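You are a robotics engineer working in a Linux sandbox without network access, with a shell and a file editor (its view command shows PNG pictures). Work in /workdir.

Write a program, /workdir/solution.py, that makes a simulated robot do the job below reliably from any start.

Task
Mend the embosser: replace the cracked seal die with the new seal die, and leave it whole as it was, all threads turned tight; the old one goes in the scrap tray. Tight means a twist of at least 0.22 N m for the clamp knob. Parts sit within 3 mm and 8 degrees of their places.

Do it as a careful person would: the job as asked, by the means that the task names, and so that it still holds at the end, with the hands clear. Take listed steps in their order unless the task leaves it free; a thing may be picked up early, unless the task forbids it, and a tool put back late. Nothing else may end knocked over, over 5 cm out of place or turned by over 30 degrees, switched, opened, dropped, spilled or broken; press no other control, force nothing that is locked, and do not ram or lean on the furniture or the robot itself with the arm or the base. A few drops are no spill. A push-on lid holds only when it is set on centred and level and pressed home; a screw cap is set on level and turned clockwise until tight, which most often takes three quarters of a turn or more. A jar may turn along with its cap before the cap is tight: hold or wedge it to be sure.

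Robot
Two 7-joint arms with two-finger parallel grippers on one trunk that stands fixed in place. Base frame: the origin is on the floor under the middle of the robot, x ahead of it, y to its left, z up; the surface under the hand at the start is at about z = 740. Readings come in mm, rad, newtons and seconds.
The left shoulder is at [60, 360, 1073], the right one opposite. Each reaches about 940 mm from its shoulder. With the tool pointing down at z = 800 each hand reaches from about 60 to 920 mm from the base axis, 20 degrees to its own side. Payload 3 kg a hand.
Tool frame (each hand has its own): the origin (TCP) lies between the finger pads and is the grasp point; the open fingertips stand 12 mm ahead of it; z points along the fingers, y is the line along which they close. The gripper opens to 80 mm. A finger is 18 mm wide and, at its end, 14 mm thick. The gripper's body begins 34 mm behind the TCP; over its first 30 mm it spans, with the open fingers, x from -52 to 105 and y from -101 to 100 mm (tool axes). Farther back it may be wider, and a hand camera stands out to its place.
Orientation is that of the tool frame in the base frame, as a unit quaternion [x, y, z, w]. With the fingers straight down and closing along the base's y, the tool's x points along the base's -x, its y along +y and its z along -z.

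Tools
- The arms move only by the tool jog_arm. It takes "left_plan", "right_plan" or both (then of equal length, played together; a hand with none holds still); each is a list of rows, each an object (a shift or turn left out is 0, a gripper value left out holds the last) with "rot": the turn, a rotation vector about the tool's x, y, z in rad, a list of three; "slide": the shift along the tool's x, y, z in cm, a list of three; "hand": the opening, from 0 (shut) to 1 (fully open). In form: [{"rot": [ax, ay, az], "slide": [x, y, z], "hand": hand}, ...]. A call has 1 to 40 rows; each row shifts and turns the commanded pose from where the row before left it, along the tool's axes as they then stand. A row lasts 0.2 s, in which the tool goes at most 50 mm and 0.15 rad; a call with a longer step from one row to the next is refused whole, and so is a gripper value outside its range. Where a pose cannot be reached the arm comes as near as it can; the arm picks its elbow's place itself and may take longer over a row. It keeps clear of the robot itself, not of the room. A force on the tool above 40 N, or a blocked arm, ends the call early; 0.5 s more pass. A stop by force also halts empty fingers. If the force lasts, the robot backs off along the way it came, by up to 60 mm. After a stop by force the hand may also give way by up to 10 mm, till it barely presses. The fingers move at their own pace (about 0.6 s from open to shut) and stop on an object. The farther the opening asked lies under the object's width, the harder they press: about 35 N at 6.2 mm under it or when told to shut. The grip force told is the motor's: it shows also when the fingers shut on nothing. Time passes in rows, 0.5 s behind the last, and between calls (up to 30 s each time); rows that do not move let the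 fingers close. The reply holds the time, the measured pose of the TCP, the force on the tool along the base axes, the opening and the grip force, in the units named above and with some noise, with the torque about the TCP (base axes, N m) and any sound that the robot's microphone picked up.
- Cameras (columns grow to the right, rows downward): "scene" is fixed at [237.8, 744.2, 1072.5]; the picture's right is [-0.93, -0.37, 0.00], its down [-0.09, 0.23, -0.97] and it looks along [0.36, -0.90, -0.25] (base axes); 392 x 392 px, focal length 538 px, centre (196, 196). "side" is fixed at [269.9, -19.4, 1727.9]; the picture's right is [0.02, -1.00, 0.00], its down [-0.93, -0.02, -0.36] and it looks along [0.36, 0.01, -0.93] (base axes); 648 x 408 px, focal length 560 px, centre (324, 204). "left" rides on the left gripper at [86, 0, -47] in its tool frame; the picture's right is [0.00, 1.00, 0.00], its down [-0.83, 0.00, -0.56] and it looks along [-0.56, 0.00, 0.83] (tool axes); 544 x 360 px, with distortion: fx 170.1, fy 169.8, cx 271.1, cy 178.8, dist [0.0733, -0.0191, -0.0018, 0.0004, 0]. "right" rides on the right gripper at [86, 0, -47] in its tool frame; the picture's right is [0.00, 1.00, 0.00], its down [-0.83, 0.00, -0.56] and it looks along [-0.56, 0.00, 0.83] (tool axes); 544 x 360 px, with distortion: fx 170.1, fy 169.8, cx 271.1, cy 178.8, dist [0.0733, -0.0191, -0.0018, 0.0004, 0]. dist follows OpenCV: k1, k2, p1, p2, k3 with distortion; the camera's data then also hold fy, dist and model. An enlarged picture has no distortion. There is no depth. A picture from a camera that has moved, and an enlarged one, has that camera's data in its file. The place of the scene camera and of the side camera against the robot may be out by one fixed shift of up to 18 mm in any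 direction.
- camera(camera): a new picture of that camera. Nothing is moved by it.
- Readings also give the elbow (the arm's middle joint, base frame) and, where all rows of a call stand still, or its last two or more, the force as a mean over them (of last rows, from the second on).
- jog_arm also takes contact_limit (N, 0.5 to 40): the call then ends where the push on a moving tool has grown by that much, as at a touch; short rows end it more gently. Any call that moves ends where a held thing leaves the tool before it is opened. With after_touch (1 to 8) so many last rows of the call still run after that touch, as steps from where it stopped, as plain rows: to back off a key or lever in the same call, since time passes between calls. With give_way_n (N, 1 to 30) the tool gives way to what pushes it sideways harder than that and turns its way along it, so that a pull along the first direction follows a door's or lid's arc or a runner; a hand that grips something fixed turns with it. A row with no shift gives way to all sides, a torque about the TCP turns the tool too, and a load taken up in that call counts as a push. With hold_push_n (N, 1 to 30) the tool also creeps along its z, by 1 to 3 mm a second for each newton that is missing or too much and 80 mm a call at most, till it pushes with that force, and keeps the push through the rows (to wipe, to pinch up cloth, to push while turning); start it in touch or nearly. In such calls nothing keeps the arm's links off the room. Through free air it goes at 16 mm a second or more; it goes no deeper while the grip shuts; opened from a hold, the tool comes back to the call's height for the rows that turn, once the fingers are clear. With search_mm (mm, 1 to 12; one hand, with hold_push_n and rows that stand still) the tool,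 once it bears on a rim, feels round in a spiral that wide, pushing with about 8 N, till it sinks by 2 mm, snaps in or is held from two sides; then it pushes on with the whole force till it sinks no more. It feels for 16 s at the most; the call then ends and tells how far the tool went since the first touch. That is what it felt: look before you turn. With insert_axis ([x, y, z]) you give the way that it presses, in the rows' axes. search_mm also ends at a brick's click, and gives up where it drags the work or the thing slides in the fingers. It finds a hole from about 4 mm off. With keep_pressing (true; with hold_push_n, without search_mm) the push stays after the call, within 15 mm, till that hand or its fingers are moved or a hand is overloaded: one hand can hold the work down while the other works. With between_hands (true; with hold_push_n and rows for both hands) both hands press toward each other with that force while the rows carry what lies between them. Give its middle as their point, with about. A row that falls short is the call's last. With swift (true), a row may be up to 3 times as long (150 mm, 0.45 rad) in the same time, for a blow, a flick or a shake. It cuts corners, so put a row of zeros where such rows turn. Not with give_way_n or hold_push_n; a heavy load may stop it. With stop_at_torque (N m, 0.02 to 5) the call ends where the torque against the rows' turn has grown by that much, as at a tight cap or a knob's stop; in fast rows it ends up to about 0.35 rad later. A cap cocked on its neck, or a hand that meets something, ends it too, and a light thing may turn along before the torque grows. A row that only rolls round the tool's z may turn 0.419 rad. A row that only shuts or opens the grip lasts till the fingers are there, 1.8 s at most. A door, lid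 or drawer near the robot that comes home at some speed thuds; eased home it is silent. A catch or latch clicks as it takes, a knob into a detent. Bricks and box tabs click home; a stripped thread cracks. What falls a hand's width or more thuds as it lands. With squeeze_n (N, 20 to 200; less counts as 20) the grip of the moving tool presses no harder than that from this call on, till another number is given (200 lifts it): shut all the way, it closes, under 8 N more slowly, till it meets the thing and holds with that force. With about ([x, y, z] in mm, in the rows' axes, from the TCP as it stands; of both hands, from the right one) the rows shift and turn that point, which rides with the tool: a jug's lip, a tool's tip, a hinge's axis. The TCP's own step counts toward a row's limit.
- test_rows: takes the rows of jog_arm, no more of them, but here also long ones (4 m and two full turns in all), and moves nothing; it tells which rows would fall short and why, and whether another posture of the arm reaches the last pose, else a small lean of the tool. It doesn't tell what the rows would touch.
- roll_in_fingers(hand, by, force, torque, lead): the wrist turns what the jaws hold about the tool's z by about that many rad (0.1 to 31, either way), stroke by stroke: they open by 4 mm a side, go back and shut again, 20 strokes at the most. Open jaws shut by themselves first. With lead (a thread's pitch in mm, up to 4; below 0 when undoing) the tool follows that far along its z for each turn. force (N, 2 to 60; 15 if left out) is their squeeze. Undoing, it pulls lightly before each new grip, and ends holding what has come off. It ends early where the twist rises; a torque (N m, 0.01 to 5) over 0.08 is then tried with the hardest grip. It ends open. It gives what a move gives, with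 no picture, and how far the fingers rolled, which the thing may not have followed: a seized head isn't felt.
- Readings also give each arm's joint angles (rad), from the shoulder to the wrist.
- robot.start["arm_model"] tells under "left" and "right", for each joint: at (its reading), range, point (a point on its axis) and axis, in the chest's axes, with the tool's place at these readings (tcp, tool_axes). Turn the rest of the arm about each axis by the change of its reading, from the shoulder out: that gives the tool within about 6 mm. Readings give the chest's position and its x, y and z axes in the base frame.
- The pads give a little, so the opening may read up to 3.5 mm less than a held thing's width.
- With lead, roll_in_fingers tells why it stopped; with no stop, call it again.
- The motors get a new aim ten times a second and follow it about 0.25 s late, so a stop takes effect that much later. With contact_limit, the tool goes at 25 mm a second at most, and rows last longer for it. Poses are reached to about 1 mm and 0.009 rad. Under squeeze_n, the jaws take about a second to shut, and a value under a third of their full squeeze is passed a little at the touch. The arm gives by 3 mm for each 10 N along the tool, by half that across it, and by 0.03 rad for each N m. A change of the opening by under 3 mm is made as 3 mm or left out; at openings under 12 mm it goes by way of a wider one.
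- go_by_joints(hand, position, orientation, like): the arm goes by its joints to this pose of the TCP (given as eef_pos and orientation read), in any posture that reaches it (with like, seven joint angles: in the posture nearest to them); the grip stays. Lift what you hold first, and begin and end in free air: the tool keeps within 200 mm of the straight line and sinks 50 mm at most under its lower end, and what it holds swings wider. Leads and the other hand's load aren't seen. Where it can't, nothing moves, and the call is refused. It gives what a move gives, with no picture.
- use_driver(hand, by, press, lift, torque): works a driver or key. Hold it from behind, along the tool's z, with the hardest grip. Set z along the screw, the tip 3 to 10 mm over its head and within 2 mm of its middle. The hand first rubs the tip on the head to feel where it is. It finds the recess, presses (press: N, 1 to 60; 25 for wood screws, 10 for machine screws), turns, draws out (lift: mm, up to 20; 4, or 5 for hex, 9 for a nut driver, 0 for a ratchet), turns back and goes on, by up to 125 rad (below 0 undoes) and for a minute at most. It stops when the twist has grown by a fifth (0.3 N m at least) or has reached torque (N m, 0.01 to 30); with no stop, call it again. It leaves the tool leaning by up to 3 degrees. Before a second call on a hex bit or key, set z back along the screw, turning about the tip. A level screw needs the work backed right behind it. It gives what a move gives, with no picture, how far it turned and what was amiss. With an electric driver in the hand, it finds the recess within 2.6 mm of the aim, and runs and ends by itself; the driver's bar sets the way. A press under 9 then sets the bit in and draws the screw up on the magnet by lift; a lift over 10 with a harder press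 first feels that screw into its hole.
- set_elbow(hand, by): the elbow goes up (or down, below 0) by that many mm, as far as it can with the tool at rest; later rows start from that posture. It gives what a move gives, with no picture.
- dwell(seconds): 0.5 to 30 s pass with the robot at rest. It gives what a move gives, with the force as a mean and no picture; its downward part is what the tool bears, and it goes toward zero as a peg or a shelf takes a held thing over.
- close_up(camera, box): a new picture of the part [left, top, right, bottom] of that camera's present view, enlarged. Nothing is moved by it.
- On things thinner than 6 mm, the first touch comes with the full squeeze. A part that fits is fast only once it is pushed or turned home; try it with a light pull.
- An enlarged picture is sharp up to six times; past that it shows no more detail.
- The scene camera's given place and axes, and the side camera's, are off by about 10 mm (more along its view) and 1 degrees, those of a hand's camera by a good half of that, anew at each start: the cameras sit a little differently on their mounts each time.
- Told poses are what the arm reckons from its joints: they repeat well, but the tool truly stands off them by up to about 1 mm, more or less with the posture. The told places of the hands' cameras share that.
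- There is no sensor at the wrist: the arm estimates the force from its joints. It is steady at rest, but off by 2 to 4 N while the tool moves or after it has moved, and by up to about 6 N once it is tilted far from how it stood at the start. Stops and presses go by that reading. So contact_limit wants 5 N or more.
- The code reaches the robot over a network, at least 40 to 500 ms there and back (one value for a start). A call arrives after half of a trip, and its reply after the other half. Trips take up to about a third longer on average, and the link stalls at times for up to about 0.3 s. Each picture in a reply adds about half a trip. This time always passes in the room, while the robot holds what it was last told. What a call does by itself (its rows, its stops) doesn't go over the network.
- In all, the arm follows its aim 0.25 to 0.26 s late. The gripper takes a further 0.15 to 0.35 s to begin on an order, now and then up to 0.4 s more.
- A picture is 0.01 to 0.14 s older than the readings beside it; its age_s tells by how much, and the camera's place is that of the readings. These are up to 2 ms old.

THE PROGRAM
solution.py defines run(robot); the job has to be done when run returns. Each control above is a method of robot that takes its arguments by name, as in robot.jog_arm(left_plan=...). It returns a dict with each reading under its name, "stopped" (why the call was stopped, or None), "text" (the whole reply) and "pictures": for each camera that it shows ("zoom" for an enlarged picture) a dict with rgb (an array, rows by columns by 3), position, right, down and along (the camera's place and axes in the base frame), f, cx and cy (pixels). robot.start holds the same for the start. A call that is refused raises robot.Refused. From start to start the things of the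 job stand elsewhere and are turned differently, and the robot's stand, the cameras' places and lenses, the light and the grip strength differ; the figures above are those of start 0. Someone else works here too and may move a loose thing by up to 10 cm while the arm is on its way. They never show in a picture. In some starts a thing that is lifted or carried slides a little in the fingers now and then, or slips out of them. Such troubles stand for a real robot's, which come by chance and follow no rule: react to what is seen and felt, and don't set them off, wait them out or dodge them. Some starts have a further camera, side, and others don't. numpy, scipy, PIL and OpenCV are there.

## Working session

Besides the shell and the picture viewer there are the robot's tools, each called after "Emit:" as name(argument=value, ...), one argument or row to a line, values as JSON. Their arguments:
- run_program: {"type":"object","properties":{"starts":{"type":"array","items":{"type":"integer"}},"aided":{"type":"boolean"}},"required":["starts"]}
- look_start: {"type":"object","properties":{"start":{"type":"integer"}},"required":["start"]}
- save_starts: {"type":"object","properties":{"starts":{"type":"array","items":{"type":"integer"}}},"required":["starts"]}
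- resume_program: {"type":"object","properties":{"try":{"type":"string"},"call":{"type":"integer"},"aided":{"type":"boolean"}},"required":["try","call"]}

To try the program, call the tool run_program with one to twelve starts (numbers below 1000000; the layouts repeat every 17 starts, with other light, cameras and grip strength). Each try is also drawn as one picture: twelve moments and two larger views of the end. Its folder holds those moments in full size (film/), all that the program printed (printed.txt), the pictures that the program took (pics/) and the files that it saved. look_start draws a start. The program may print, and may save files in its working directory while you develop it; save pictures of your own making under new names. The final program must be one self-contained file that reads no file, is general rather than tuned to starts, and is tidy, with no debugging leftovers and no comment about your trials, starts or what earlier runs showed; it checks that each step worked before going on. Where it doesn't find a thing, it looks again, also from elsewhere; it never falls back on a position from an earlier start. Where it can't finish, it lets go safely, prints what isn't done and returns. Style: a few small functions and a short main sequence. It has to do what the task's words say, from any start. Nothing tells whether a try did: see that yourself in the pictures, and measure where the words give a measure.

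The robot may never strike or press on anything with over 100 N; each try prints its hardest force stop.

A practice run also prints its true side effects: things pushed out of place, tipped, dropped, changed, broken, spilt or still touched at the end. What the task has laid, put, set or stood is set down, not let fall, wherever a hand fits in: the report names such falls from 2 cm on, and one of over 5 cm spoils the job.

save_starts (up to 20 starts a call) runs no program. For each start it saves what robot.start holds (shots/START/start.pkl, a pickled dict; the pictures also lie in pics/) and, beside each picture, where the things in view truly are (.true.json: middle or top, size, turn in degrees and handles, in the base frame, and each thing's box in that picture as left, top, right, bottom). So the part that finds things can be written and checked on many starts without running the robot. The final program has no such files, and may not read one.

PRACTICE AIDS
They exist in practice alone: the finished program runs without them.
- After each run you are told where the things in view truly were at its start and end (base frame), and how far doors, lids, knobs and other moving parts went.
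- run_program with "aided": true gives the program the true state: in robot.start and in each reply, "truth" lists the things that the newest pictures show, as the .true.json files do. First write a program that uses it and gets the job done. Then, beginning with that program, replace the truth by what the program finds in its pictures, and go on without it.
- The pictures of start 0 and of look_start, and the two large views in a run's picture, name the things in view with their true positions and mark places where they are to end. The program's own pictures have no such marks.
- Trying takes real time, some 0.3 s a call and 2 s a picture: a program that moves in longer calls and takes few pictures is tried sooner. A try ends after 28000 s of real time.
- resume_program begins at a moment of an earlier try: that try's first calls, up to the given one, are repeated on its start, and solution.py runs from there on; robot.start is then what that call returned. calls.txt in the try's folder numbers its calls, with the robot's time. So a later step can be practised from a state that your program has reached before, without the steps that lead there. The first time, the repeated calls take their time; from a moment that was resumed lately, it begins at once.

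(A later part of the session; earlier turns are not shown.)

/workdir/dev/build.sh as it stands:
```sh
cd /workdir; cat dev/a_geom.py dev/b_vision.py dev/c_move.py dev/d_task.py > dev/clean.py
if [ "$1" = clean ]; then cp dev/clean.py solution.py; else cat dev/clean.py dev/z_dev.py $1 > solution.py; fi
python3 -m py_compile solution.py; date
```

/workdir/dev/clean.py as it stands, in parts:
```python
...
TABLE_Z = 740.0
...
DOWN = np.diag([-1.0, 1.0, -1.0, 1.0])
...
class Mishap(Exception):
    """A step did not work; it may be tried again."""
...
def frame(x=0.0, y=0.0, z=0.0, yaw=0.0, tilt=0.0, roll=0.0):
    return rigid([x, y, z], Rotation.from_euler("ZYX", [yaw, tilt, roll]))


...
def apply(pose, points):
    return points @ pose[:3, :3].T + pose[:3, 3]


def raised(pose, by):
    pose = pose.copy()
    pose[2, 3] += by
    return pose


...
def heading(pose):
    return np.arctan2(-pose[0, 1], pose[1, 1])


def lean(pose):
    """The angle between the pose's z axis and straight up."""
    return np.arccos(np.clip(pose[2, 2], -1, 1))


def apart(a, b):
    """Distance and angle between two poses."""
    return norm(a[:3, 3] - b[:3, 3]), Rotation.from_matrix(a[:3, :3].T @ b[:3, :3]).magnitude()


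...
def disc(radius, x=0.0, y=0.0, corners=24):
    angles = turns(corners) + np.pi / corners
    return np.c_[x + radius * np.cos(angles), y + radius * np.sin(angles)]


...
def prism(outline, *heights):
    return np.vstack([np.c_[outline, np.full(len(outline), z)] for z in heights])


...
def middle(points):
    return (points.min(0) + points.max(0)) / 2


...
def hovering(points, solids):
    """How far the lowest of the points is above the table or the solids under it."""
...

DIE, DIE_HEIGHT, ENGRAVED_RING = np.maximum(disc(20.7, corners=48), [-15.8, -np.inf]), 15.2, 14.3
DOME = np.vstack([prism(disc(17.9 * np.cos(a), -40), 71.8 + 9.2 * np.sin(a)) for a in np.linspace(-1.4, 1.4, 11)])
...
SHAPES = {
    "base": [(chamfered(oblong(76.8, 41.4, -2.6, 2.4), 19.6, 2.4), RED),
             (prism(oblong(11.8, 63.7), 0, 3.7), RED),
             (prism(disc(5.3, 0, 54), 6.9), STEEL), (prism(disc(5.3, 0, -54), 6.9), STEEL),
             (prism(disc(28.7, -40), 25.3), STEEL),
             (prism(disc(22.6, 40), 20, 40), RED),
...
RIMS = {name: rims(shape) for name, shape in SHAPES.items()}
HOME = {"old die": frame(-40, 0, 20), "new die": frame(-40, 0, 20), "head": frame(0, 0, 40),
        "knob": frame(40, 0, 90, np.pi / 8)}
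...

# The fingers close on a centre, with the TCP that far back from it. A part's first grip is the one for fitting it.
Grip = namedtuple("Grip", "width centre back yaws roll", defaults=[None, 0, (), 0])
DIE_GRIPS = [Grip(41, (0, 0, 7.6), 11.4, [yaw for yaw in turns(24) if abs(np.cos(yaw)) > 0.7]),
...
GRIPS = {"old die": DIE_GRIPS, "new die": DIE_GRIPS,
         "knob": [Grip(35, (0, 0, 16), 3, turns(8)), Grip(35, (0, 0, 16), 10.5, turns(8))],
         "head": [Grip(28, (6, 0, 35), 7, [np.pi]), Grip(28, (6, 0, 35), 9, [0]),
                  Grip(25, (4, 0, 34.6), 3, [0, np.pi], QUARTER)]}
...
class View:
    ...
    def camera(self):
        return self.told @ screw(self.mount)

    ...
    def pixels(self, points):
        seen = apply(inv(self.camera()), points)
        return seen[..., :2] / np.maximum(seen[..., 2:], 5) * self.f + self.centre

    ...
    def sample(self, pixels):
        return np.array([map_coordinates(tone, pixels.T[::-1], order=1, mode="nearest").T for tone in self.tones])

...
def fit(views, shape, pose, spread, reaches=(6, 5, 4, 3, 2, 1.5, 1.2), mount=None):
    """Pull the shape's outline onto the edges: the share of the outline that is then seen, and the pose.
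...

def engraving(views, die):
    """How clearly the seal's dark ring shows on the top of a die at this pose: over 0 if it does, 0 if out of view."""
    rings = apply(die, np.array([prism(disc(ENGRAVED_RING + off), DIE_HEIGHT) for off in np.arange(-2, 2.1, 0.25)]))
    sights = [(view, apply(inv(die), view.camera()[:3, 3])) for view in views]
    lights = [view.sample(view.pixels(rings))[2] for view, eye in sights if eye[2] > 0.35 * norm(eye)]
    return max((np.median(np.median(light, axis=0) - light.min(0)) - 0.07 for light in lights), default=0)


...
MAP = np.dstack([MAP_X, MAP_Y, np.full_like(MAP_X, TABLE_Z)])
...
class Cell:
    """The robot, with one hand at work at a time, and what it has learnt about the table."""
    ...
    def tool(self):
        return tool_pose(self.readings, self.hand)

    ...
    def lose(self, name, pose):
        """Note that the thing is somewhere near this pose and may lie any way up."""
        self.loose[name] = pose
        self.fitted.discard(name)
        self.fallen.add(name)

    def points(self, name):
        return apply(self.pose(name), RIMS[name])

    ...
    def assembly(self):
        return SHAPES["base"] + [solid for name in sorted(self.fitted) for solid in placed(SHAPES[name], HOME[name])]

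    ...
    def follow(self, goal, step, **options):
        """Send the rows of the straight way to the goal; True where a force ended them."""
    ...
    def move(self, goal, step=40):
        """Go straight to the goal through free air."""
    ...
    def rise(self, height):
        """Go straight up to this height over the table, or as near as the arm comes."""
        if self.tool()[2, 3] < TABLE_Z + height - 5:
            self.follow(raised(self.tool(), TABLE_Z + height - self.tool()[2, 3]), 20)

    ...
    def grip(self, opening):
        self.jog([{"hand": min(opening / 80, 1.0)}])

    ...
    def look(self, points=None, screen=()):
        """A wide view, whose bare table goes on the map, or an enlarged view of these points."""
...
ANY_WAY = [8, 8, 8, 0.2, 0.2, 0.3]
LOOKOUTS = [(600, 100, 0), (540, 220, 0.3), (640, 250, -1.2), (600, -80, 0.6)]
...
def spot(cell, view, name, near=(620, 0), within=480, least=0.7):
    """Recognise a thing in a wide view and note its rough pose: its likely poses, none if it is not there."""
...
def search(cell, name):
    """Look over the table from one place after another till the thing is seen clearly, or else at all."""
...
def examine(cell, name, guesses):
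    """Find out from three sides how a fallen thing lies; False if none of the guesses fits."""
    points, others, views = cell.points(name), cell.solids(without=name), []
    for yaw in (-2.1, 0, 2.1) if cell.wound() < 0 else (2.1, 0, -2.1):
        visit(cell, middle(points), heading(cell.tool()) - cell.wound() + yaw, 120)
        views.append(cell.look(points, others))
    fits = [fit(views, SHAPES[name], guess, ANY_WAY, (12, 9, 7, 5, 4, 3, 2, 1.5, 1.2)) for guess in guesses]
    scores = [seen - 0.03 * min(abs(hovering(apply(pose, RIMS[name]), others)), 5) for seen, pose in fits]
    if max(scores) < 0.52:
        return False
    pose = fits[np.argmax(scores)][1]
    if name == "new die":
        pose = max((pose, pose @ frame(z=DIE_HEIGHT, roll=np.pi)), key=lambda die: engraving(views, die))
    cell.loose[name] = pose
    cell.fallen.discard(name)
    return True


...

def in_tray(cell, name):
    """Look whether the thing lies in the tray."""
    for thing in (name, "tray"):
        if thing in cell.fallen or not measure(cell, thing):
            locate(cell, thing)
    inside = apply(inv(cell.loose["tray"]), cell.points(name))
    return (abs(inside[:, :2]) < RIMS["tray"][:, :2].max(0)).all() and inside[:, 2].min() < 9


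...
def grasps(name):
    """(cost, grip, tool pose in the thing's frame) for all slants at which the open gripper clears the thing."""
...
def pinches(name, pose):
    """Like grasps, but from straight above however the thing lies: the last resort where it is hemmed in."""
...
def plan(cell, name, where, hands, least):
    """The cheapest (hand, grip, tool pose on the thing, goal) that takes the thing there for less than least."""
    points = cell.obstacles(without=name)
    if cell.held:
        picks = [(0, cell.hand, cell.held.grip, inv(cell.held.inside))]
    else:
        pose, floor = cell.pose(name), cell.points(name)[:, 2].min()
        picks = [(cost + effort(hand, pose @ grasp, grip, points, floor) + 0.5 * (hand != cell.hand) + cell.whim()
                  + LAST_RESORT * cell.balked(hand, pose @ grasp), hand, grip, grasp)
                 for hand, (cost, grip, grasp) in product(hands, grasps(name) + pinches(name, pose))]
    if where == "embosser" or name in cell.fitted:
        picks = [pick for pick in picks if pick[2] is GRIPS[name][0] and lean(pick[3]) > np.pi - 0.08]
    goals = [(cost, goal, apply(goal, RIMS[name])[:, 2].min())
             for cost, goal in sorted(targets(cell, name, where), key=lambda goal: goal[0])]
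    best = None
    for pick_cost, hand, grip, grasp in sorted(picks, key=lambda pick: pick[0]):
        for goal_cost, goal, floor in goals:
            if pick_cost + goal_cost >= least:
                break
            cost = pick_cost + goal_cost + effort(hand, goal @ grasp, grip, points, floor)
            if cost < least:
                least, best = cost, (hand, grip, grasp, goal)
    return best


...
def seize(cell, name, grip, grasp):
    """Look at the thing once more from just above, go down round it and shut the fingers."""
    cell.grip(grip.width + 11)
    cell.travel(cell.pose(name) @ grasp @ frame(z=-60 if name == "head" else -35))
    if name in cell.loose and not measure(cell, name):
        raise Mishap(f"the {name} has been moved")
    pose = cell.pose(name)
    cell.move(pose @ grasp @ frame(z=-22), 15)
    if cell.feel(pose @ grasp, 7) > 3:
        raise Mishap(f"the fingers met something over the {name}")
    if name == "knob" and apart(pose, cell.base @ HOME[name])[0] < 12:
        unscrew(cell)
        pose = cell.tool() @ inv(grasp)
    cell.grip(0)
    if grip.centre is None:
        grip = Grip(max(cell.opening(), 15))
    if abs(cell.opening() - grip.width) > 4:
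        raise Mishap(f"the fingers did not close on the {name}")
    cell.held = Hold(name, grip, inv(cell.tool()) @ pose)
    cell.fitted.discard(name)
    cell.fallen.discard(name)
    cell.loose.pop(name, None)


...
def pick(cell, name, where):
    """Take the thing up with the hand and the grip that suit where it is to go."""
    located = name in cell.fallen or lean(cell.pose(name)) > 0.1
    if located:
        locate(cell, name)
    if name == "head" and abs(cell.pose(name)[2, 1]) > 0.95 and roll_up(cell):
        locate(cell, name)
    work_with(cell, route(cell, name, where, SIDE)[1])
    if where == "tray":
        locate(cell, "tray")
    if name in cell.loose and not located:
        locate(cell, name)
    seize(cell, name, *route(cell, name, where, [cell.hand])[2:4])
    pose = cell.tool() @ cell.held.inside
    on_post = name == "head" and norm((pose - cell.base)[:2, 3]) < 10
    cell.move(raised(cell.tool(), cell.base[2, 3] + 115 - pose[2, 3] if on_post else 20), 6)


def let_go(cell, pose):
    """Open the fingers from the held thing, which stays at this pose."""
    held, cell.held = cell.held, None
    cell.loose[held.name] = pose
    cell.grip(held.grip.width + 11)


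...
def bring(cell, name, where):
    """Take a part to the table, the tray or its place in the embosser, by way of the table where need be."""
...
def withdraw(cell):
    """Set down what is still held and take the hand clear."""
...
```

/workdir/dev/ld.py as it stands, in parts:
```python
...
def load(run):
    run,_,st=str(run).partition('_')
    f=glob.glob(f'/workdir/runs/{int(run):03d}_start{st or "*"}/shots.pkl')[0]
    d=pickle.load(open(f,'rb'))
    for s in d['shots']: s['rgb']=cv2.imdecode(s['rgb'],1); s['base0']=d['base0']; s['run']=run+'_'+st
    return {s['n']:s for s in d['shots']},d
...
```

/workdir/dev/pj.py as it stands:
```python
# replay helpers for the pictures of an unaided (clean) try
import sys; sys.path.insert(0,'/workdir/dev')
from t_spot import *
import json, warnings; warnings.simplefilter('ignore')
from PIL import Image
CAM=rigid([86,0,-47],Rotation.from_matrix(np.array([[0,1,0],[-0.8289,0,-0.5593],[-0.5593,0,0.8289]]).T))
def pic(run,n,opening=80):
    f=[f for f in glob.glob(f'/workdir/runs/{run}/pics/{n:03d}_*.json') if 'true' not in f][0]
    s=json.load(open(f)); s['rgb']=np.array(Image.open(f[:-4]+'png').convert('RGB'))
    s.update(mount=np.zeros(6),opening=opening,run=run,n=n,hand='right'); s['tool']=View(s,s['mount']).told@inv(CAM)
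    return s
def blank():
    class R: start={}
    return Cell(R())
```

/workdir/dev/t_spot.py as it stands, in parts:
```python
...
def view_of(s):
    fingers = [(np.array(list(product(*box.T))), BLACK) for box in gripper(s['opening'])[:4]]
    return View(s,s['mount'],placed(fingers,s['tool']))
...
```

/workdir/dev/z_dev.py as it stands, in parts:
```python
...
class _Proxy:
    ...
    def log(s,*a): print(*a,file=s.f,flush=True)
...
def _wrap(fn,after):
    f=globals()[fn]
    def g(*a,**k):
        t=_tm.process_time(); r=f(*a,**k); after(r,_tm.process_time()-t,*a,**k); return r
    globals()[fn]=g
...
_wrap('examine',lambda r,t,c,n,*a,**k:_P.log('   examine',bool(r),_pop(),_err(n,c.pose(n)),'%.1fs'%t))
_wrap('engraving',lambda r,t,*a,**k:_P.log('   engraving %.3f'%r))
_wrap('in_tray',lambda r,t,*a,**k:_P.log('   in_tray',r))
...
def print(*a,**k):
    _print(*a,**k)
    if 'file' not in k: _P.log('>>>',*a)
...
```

View /tmp/m.png

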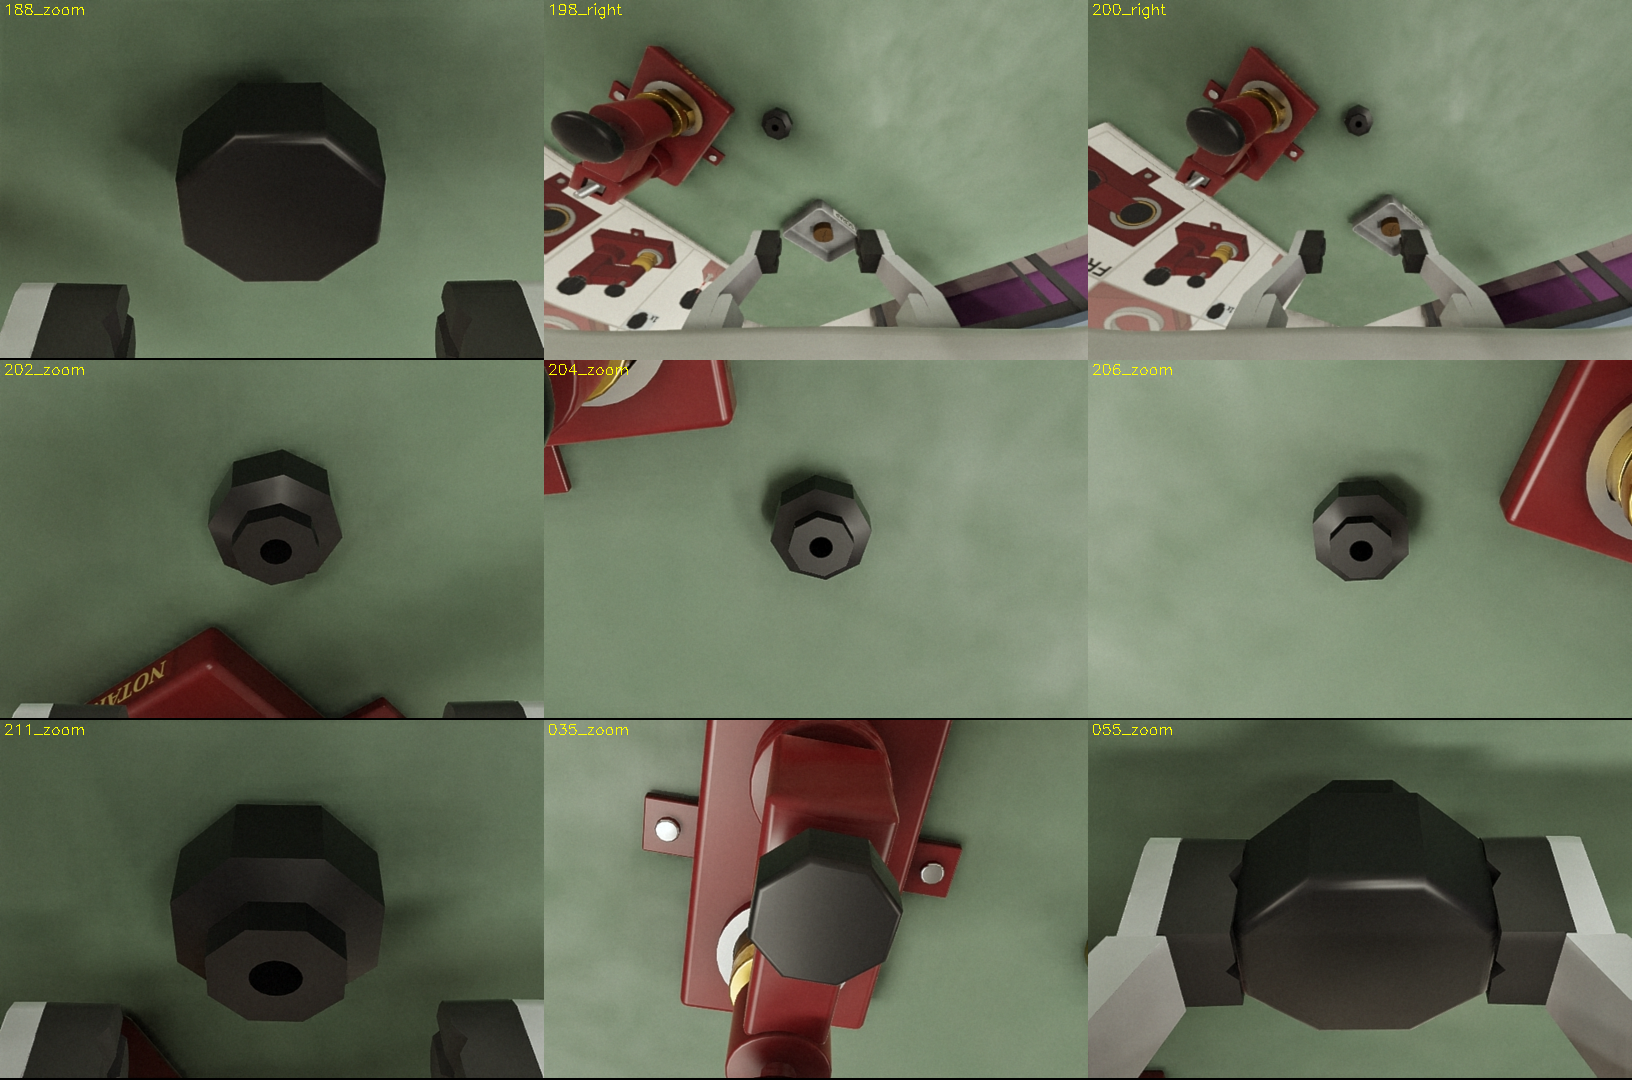

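```bash
cd /workdir && cat > dev/t_145.py <<'E'
from pj import *
R='043_start145'
# calibrate the right hand
cal=[pic(R,n) for n in (7,9,12,14)]; M=np.zeros(6)
for s in cal: s['mount']=M
c=blank(); c.hand='right'
seen,base=fit([view_of(s) for s in cal],c.assembly(),frame(730,-100,740),[8,8,0.01,1e-4,1e-4,0.1],(30,27,24,20,16,14,12,10,8,6,4,2,1.5,1.5),M)
print(seen,base[:3,3],M); pickle.dump((M,base),open('/tmp/M145.pkl','wb'))
c.base=base; c.fitted={'new die','head'}; c.loose={'knob':frame(660,-20,740)}; c.fallen={'knob'}; c.bare[:]=True
def P(n):
    s=pic(R,n,46); s['mount']=M; return s
g=spot(c,view_of(P(200)),'knob',(660,-20),400)
views=[view_of(P(n)) for n in (202,204,206)]
for q in g:
    sc,p=fit(views,SHAPES['knob'],q,ANY_WAY,(12,9,7,5,4,3,2,1.5,1.2))
    print('guess lean %3.0f yaw%%45 %4.1f z %.0f -> seen %.2f lean %3.0f yaw%%45 %4.1f hov %.1f'%(np.degrees(lean(q)),np.degrees(heading(q))%45,apply(q,RIMS['knob'])[:,2].min(),sc,np.degrees(lean(p)),np.degrees(heading(p))%45,hovering(apply(p,RIMS['knob']),[])),np.round(p[:3,3]))
E
cd dev && python3 t_145.py
```

```text
0.8118594436310396 [ 729.82366137 -100.65046585  739.99999087] [-1.01290932e+00  1.90705223e+00 -8.24215765e+00  4.54375025e-03
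 -3.68435400e-03  5.07481725e-03]
guess lean   0 yaw%45 15.0 z 740 -> seen 0.92 lean   3 yaw%45 21.8 hov -8.6 [626. -14. 732.]
guess lean   0 yaw%45 15.0 z 740 -> seen 0.92 lean   3 yaw%45 21.8 hov -8.6 [626. -14. 732.]
guess lean   0 yaw%45 15.0 z 740 -> seen 0.92 lean   3 yaw%45 21.8 hov -8.6 [626. -14. 732.]
guess lean   0 yaw%45 15.0 z 740 -> seen 0.92 lean   3 yaw%45 21.7 hov -8.6 [626. -14. 732.]
guess lean   0 yaw%45 15.0 z 740 -> seen 0.92 lean   3 yaw%45 21.8 hov -8.6 [626. -14. 732.]
guess lean   0 yaw%45 15.0 z 740 -> seen 0.92 lean   3 yaw%45 21.8 hov -8.6 [626. -14. 732.]
guess lean   0 yaw%45 15.0 z 740 -> seen 0.92 lean   3 yaw%45 21.8 hov -8.6 [626. -14. 732.]
guess lean  90 yaw%45 30.0 z 740 -> seen 0.65 lean 126 yaw%45 24.5 hov -10.7 [616. -20. 757.]
guess lean  90 yaw%45 15.0 z 740 -> seen 0.56 lean  97 yaw%45 16.8 hov -10.6 [611. -18. 750.]
guess lean  90 yaw%45  0.0 z 740 -> seen 0.59 lean 129 yaw%45  2.4 hov -10.1 [614. -15. 758.]
guess lean  90 yaw%45  0.0 z 740 -> seen 0.46 lean 109 yaw%45 43.8 hov -11.3 [639.  -4. 754.]
guess lean  90 yaw%45 15.0 z 740 -> seen 0.50 lean 101 yaw%45 26.4 hov -9.6 [621. -28. 752.]
guess lean  90 yaw%45 15.0 z 740 -> seen 0.50 lean 101 yaw%45 14.9 hov -10.3 [634.   0. 751.]
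guess lean  90 yaw%45 45.0 z 740 -> seen 0.57 lean 121 yaw%45 43.6 hov -10.8 [616. -21. 756.]
guess lean  90 yaw%45 30.0 z 740 -> seen 0.65 lean 126 yaw%45 24.5 hov -11.3 [616. -20. 757.]
guess lean  90 yaw%45 15.0 z 740 -> seen 0.56 lean  97 yaw%45 16.8 hov -10.5 [611. -18. 750.]
guess lean  90 yaw%45  0.0 z 740 -> seen 0.59 lean 129 yaw%45  2.4 hov -10.6 [614. -15. 758.]
guess lean  90 yaw%45 45.0 z 740 -> seen 0.46 lean 109 yaw%45 43.8 hov -11.1 [639.  -4. 754.]
guess lean  90 yaw%45 15.0 z 740 -> seen 0.50 lean 101 yaw%45 26.4 hov -9.6 [621. -28. 752.]
guess lean  90 yaw%45 15.0 z 740 -> seen 0.50 lean 101 yaw%45 14.9 hov -10.3 [634.   0. 751.]
guess lean  90 yaw%45  0.0 z 740 -> seen 0.57 lean 121 yaw%45 43.6 hov -10.3 [616. -21. 756.]
guess lean  57 yaw%45 15.0 z 740 -> seen 0.27 lean  64 yaw%45  9.8 hov -6.4 [618. -15. 746.]
guess lean  57 yaw%45 30.0 z 740 -> seen 0.54 lean  98 yaw%45 26.9 hov -10.5 [613. -20. 750.]
guess lean  57 yaw%45  0.0 z 740 -> seen 0.50 lean  55 yaw%45 24.4 hov -9.3 [615.  -9. 740.]
guess lean  57 yaw%45 15.0 z 740 -> seen 0.61 lean  50 yaw%45 26.0 hov -11.8 [625. -25. 738.]
guess lean  57 yaw%45 30.0 z 740 -> seen 0.50 lean  62 yaw%45  9.8 hov -9.7 [616.  -5. 741.]
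guess lean  57 yaw%45 30.0 z 740 -> seen 0.52 lean  55 yaw%45 44.7 hov -10.7 [626. -26. 739.]
guess lean  57 yaw%45 15.0 z 740 -> seen 0.49 lean  66 yaw%45  6.9 hov -11.1 [629. -27. 742.]
guess lean 180 yaw%45  0.0 z 740 -> seen 0.71 lean 171 yaw%45 13.0 hov -2.7 [627. -11. 763.]
guess lean 180 yaw%45  0.0 z 740 -> seen 0.71 lean 171 yaw%45 12.7 hov -2.7 [627. -11. 763.]
guess lean 180 yaw%45 45.0 z 740 -> seen 0.71 lean 171 yaw%45 12.3 hov -2.7 [627. -11. 763.]
guess lean 180 yaw%45  0.0 z 740 -> seen 0.71 lean 171 yaw%45 12.5 hov -2.7 [627. -11. 763.]
guess lean 180 yaw%45  0.0 z 740 -> seen 0.71 lean 171 yaw%45 13.0 hov -2.8 [627. -11. 763.]
guess lean 180 yaw%45 45.0 z 740 -> seen 0.71 lean 171 yaw%45 12.7 hov -2.7 [627. -11. 763.]
guess lean 180 yaw%45 45.0 z 740 -> seen 0.71 lean 171 yaw%45 12.3 hov -2.7 [627. -11. 763.]
```

```bash
cd /workdir && cat > dev/t_bore.py <<'E'
from pj import *
from multiprocessing import Pool
def bore(views,knob):
    face=knob@frame(roll=np.pi)
    rings=apply(face,np.array([prism(disc(r),0) for r in np.linspace(2,10,17)]))
    sights=[(v,apply(inv(face),v.camera()[:3,3])) for v in views]
    lights=[v.sample(v.pixels(rings))[2] for v,eye in sights if eye[2]>0.35*norm(eye)]
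    return [round(float(np.median(np.median(l,axis=0)-l.min(0))),2) for l in lights]
def job(f):
    m=re.search(r'/0(\d+)_start(\d+)',f); out=[]
    try: S,_=load(m[1]+'_'+m[2])
    except Exception as e: return []
    ns=sorted(S)
    for i,n in enumerate(ns):
        s=S[n]
        if 'dist' not in s or 'knob' not in (s.get('fallen') or ()): continue
        ex=[S[k] for k in ns[i+1:i+4] if 'examine' in S[k]['stack']]
        if len(ex)!=3 or i+4>=len(ns): continue
        nx=S[ns[i+4]]
        if 'knob' in nx['fallen'] or 'knob' not in nx['loose']: continue
        p=nx['loose']['knob']; views=[view_of(e) for e in ex]; T=ex[-1]['truth'].get('clamp knob',{})
        out.append('%s:%d lean %3.0f z %.0f true tilt %s  as-is %s flipped %s'%(s['run'],n,np.degrees(lean(p)),apply(p,RIMS['knob'])[:,2].min(),T.get('tilt'),bore(views,p),bore(views,p@frame(z=32,roll=np.pi))))
    return out
if __name__=='__main__':
    fs=[f for f in sorted(glob.glob('/workdir/runs/0*_*/shots.pkl')) if int(f.split('/')[3][:3])>=22]
    with Pool(6) as P:
        for o in P.imap(job,fs):
            for l in o: print(l,flush=True)
    M,base=pickle.load(open('/tmp/M145.pkl','rb'))
    def P_(n):
        s=pic('043_start145',n,46); s['mount']=M; return s
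    views=[view_of(P_(n)) for n in (202,204,206)]
    sc,p=fit(views,SHAPES['knob'],frame(626,-14,736,0.3),ANY_WAY,(12,9,7,5,4,3,2,1.5,1.2))
    q=p@frame(z=32,roll=np.pi); print('145',sc,bore(views,p),bore(views,q))
    sc,q=fit(views,SHAPES['knob'],q,ANY_WAY); print(sc,np.degrees(lean(q)),hovering(apply(q,RIMS['knob']),[]),bore(views,q))
E
cd dev && nproc && python3 t_bore.py
```

```text
2
24_0:34 lean 178 z 738 true tilt 180  as-is [1.61, 2.05, 1.95] flipped []
24_0:53 lean 180 z 739 true tilt 180  as-is [2.7, 1.5, 1.9] flipped []
24_0:79 lean 179 z 746 true tilt 0  as-is [0.02, 0.06, 0.06] flipped []
24_0:114 lean  90 z 739 true tilt 90  as-is [] flipped [0.19]
24_0:138 lean 178 z 745 true tilt 0  as-is [0.03, 0.11, 0.04] flipped []
25_0:33 lean  51 z 739 true tilt 51  as-is [] flipped [0.03, 0.06]
25_3:33 lean   1 z 739 true tilt 0  as-is [] flipped [0.06, 0.03, 0.02]
25_5:30 lean   2 z 739 true tilt 0  as-is [] flipped [0.07, 0.08, 0.02]
26_1:27 lean   2 z 837 true tilt 0  as-is [] flipped [0.07, 0.05, 0.04]
26_1:49 lean   1 z 837 true tilt 0  as-is [] flipped [0.09, 0.04, 0.04]
26_1:236 lean 178 z 739 true tilt 180  as-is [1.72, 2.53, 1.33] flipped []
26_1:262 lean  90 z 740 true tilt 90  as-is [0.89] flipped []
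26_1:288 lean   0 z 740 true tilt 0  as-is [] flipped [0.05, 0.04, 0.1]
26_2:32 lean 179 z 740 true tilt 180  as-is [0.03, 1.81, 0.01] flipped []
26_2:69 lean   1 z 740 true tilt 0  as-is [] flipped [0.05, 0.03, 0.08]
26_9:190 lean  92 z 829 true tilt 91  as-is [1.08] flipped []
26_9:214 lean   1 z 739 true tilt 0  as-is [] flipped [0.02, 0.11, 0.06]
27_1:27 lean   3 z 837 true tilt 0  as-is [] flipped [0.08, 0.04, 0.04]
27_1:43 lean   1 z 837 true tilt 0  as-is [] flipped [0.08, 0.05, 0.04]
27_1:227 lean 177 z 739 true tilt 180  as-is [1.35, 2.34, 2.05] flipped []
27_1:253 lean  89 z 740 true tilt 90  as-is [] flipped [0.08]
27_1:279 lean   1 z 740 true tilt 0  as-is [] flipped [0.04, 0.1, 0.04]
27_10:33 lean  90 z 740 true tilt 90  as-is [0.84] flipped []
27_10:68 lean  89 z 740 true tilt 90  as-is [1.01] flipped [0.12]
27_10:92 lean   1 z 739 true tilt 0  as-is [] flipped [0.03, 0.05, 0.05]
27_12:29 lean   1 z 739 true tilt 0  as-is [] flipped [0.03, 0.06, 0.08]
27_4:304 lean  91 z 739 true tilt 90  as-is [0.73] flipped [0.08]
27_4:328 lean  92 z 739 true tilt 90  as-is [0.78] flipped [0.06]
27_4:352 lean   1 z 739 true tilt 0  as-is [] flipped [0.04, 0.11, 0.06]
27_6:210 lean  49 z 829 true tilt 51  as-is [] flipped [0.02, 0.04]
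27_6:293 lean  50 z 740 true tilt 51  as-is [] flipped [0.05, 0.04]
31_11:222 lean 177 z 740 true tilt 4  as-is [1.24, 2.22, 2.06] flipped []
31_11:246 lean  90 z 740 true tilt 90  as-is [] flipped [0.1]
31_11:272 lean   1 z 740 true tilt 0  as-is [] flipped [0.01, 0.03, 0.07]
31_13:29 lean 180 z 739 true tilt 180  as-is [1.71, 2.23, 1.56] flipped []
31_13:53 lean  90 z 740 true tilt 90  as-is [0.98] flipped []
31_13:77 lean   0 z 739 true tilt 0  as-is [] flipped [0.02, 0.11, 0.04]
31_14:188 lean 175 z 739 true tilt 180  as-is [1.38, 1.52, 1.86] flipped []
31_14:214 lean 176 z 739 true tilt 176  as-is [1.9, 1.15, 1.36] flipped []
31_14:242 lean   1 z 739 true tilt 0  as-is [] flipped [0.07, 0.05, 0.05]
31_16:352 lean   2 z 739 true tilt 0  as-is [] flipped [0.02, 0.06, 0.06]
31_7:302 lean 175 z 739 true tilt 180  as-is [1.3, 2.04, 1.78] flipped []
31_7:329 lean  90 z 740 true tilt 90  as-is [1.05] flipped [0.06]
31_7:354 lean   2 z 739 true tilt 0  as-is [] flipped [0.05, 0.03, 0.03]
32_31:282 lean   3 z 739 true tilt 0  as-is [] flipped [0.03, 0.04, 0.04]
32_31:302 lean   2 z 739 true tilt 0  as-is [] flipped [0.03, 0.03, 0.04]
32_36:161 lean   2 z 739 true tilt 0  as-is [] flipped [0.03, 0.04, 0.08]
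35_45:52 lean   0 z 837 true tilt 0  as-is [] flipped [0.09, 0.04, 0.04]
35_63:25 lean   1 z 837 true tilt 0  as-is [] flipped [0.08, 0.02, 0.03]
35_63:98 lean   3 z 837 true tilt 0  as-is [] flipped [0.02, 0.03, 0.08]
38_56:157 lean   1 z 739 true tilt 0  as-is [] flipped [0.02, 0.12, 0.02]
39_42:27 lean   1 z 837 true tilt 0  as-is [] flipped [0.03, 0.04, 0.02]
39_45:27 lean   2 z 837 true tilt 0  as-is [] flipped [0.08, 0.05, 0.04]
39_57:27 lean   2 z 837 true tilt 0  as-is [] flipped [0.06, 0.03, 0.02]
39_58:27 lean   2 z 837 true tilt 0  as-is [] flipped [0.08, 0.02, 0.02]
39_63:27 lean   1 z 837 true tilt 0  as-is [] flipped [0.02, 0.03, 0.08]
39_65:27 lean   1 z 837 true tilt 0  as-is [] flipped [0.05, 0.05, 0.03]
40_67:33 lean   2 z 739 true tilt 0  as-is [] flipped [0.04, 0.05, 0.02]
40_69:31 lean   2 z 739 true tilt 0  as-is [] flipped [0.03, 0.11, 0.05]
40_71:186 lean  92 z 829 true tilt 91  as-is [0.89] flipped [0.06]
40_71:211 lean   2 z 739 true tilt 0  as-is [] flipped [0.02, 0.04, 0.08]
40_72:32 lean 179 z 740 true tilt 180  as-is [2.02, 2.33, 1.45] flipped []
40_72:67 lean  89 z 740 true tilt 90  as-is [] flipped [0.06]
40_72:93 lean   2 z 740 true tilt 0  as-is [] flipped [0.02, 0.11, 0.05]
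40_73:30 lean  89 z 740 true tilt 90  as-is [] flipped [0.07]
40_73:65 lean   2 z 740 true tilt 0  as-is [] flipped [0.02, 0.05, 0.07]
145 0.933649289099526 [] [1.39, 2.27, 2.16]
0.9182692307692307 175.05852604102103 -1.5300283961915966 [1.43, 2.11, 2.08]
```

```bash
cd /workdir && python3 - <<'E'
def sub(f,a,b):
    s=open(f).read(); assert s.count(a)==1,(f,a,s.count(a)); open(f,'w').write(s.replace(a,b))
sub('dev/a_geom.py','DIE, DIE_HEIGHT, ENGRAVED_RING = np.maximum(disc(20.7, corners=48), [-15.8, -np.inf]), 15.2, 14.3',
    'DIE, DIE_HEIGHT = np.maximum(disc(20.7, corners=48), [-15.8, -np.inf]), 15.2')
sub('dev/a_geom.py','''
# The fingers close on a centre''','''# The seal's ring and the knob's bore, as (their face, radii round its middle, how much darker the darkest must be).
MARKS = {"new die": (frame(z=DIE_HEIGHT), np.linspace(12.3, 16.3, 17), 0.07),
         "knob": (frame(roll=np.pi), np.linspace(2, 10, 17), 0.4)}

# The fingers close on a centre''')
sub('dev/b_vision.py','''def engraving(views, die):
    """How clearly the seal's dark ring shows on the top of a die at this pose: over 0 if it does, 0 if out of view."""
    rings = apply(die, np.array([prism(disc(ENGRAVED_RING + off), DIE_HEIGHT) for off in np.arange(-2, 2.1, 0.25)]))
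    sights = [(view, apply(inv(die), view.camera()[:3, 3])) for view in views]
''','''def marked(views, name, pose):
    """How clearly a part's mark shows where this pose would have it: over 0 if it does, 0 if it is out of view."""
    face, radii, contrast = MARKS[name]
    rings = apply(pose @ face, np.array([prism(disc(radius), 0) for radius in radii]))
    sights = [(view, apply(inv(pose @ face), view.camera()[:3, 3])) for view in views]
''')
sub('dev/b_vision.py','light.min(0)) - 0.07 for light','light.min(0)) - contrast for light')
sub('dev/d_task.py','''    if name == "new die":
        pose = max((pose, pose @ frame(z=DIE_HEIGHT, roll=np.pi)), key=lambda die: engraving(views, die))
''','''    if name in MARKS:
        flipped = pose @ frame(z=2 * GRIPS[name][0].centre[2], roll=np.pi)
        pose = max((pose, flipped), key=lambda guess: marked(views, name, guess))
''')
sub('dev/d_task.py','''def in_tray(cell, name):''','''def on_stud(cell, name):
    """Whether this is the knob and it stands on its stud, either way up."""
    return name == "knob" and norm(middle(cell.points(name)) - middle(apply(cell.base @ HOME[name], RIMS[name]))) < 12


def in_tray(cell, name):''')
sub('dev/d_task.py','''grasps(name) + pinches(name, pose))]
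''','''grasps(name) + pinches(name, pose))]
        if on_stud(cell, name):
            picks = [pick for pick in picks if abs(pick[3][2, 2]) > 0.99]
''')
sub('dev/d_task.py','''    if name == "knob" and apart(pose, cell.base @ HOME[name])[0] < 12:
''','''    if on_stud(cell, name):
''')
sub('dev/d_task.py','''    pose = cell.tool() @ cell.held.inside
    on_post = name == "head" and norm((pose - cell.base)[:2, 3]) < 10
    cell.move(raised(cell.tool(), cell.base[2, 3] + 115 - pose[2, 3] if on_post else 20), 6)
''','''    lift(cell)


def lift(cell):
    """Draw the held thing straight up till it is free; a knob that holds fast is let go, not forced."""
    name, pose = cell.held.name, cell.tool() @ cell.held.inside
    on_post = name == "head" and norm((pose - cell.base)[:2, 3]) < 10
    goal = raised(cell.tool(), cell.base[2, 3] + 115 - pose[2, 3] if on_post else 20)
    if name != "knob":
        cell.move(goal, 6)
    elif cell.follow(goal, 6, contact_limit=15):
        let_go(cell, pose)
        cell.lose(name, pose)
        raise Mishap("the knob holds fast")
''')
sub('dev/z_dev.py',"_wrap('engraving',lambda r,t,*a,**k:_P.log('   engraving %.3f'%r))","_wrap('marked',lambda r,t,*a,**k:_P.log('   marked %.3f'%r))")
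E
cat > dev/y_145.py <<'E'

# ---- practice only: takes up try 043_start145 at its last step
def _test(robot):
    cell=Cell(robot); cell.hand='right'
    robot.start=dict(robot.start); robot.start.update(robot._r.camera(camera='right'))
    robot.start['pictures']=dict(robot.start['pictures'],**robot._r.camera(camera='left')['pictures'])
    cell.mounts['right'][:]=[-1.013,1.907,-8.242,4.544e-3,-3.684e-3,5.075e-3]
    cell.base=cell.bases['right']=frame(729.82,-100.65,740)
    cell.fitted={'new die','head'}
    cell.loose={'tray':frame(725,180,740),'old die':frame(727,180,744)}
    cell.lose('knob',cell.base@HOME['knob'] if robot.start['time_s']>600 else frame(660,-20,740))
    cell.grip(46); cell.rise(280)
    for x,y,yaw in LOOKOUTS[:2]+LOOKOUTS[3:]:
        cell.move(frame(x,-y,TABLE_Z+290,-yaw,0.15)@DOWN); cell.look()
    for n in ('base','tray'):
        cell.bare |= (abs(MAP - middle(cell.points(n))) < np.ptp(cell.points(n), axis=0) / 2 + 25)[..., :2].all(2)
    try:
        bring(cell,'knob','embosser'); print('done')
    except (Mishap,Failure) as t: print('Stopped',t)
    withdraw(cell)
E
bash dev/build.sh dev/y_145.py; awk 'length>120' dev/clean.py; grep -n "ENGRAVED\|engraving" dev/clean.py
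```

```text
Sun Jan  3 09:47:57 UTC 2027
```

Emit:
resume_program(
  try="043_start145",
  call=177,
  aided=true,
)

```text
start 145: the program ran to its end; ended at 874 s after 213 calls; force stops 0; side effects: none; picture: runs/044_start145/film.png
truly, at the start (base frame, mm): seal die middle [704.0, -256.0, 748.0], turned 119.0 degrees; embosser head middle [730.0, -100.0, 806.0], turned -90.0 degrees; clamp knob middle [770.0, -100.0, 842.0], turned -90.0 degrees; cracked seal die middle [692.0, -100.0, 768.0], turned -90.0 degrees; scrap tray top [725.0, 180.0, 744.0], turned -90.0 degrees; embosser plunger middle [690.0, -100.0, 815.0], slid to -0.0 (shut 0.0, open 4.0); scrap tray middle [725.0, 180.0, 754.0], turned -90.0 degrees
truly, at the end (base frame, mm): seal die middle [693.0, -100.0, 768.0], turned -90.0 degrees; embosser head middle [730.0, -100.0, 806.0], turned -90.0 degrees; clamp knob middle [494.0, 30.0, 752.0], turned 107.0 degrees; cracked seal die middle [728.0, 179.0, 752.0], turned -121.0 degrees; scrap tray top [725.0, 180.0, 744.0], turned -90.0 degrees; scrap tray middle [725.0, 180.0, 754.0], turned -90.0 degrees
truly, parts that move: embosser plunger slides from 0 (shut) to 4 (open) mm: -0 at the start, -0 to -0 on the way, -0 at the end
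Trying again: the knob slipped out of the fingers
Trying again: the arm stopped short of its goal
Trying again: the knob slipped out of the fingers
Trying again: the arm stopped short of its goal
Trying again: the arm stopped short of its goal
Trying again: the arm stopped short of its goal
Trying again: the arm stopped short of its goal
Trying again: the arm stopped short of its goal
Trying again: the arm stopped short of its goal
Stopped the knob could not be brought to the embosser
```

Emit:
resume_program(
  try="043_start145",
  call=206,
  aided=true,
)

```text
start 145: the program ran to its end; ended at 1326 s after 130 calls; force stops 0; side effects: none; picture: runs/045_start145/film.png
truly, at the start (base frame, mm): seal die middle [704.0, -256.0, 748.0], turned 119.0 degrees; embosser head middle [730.0, -100.0, 806.0], turned -90.0 degrees; clamp knob middle [770.0, -100.0, 842.0], turned -90.0 degrees; cracked seal die middle [692.0, -100.0, 768.0], turned -90.0 degrees; scrap tray top [725.0, 180.0, 744.0], turned -90.0 degrees; embosser plunger middle [690.0, -100.0, 815.0], slid to -0.0 (shut 0.0, open 4.0); scrap tray middle [725.0, 180.0, 754.0], turned -90.0 degrees
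truly, at the end (base frame, mm): seal die middle [693.0, -100.0, 768.0], turned -90.0 degrees; embosser head middle [730.0, -100.0, 806.0], turned -90.0 degrees; clamp knob middle [770.0, -100.0, 842.0], turned -35.0 degrees; cracked seal die middle [728.0, 179.0, 752.0], turned -121.0 degrees; scrap tray top [725.0, 180.0, 744.0], turned -90.0 degrees; scrap tray middle [725.0, 180.0, 754.0], turned -90.0 degrees
truly, parts that move: embosser plunger slides from 0 (shut) to 4 (open) mm: -0 at the start, -0 to -0 on the way, -0 at the end
done
```

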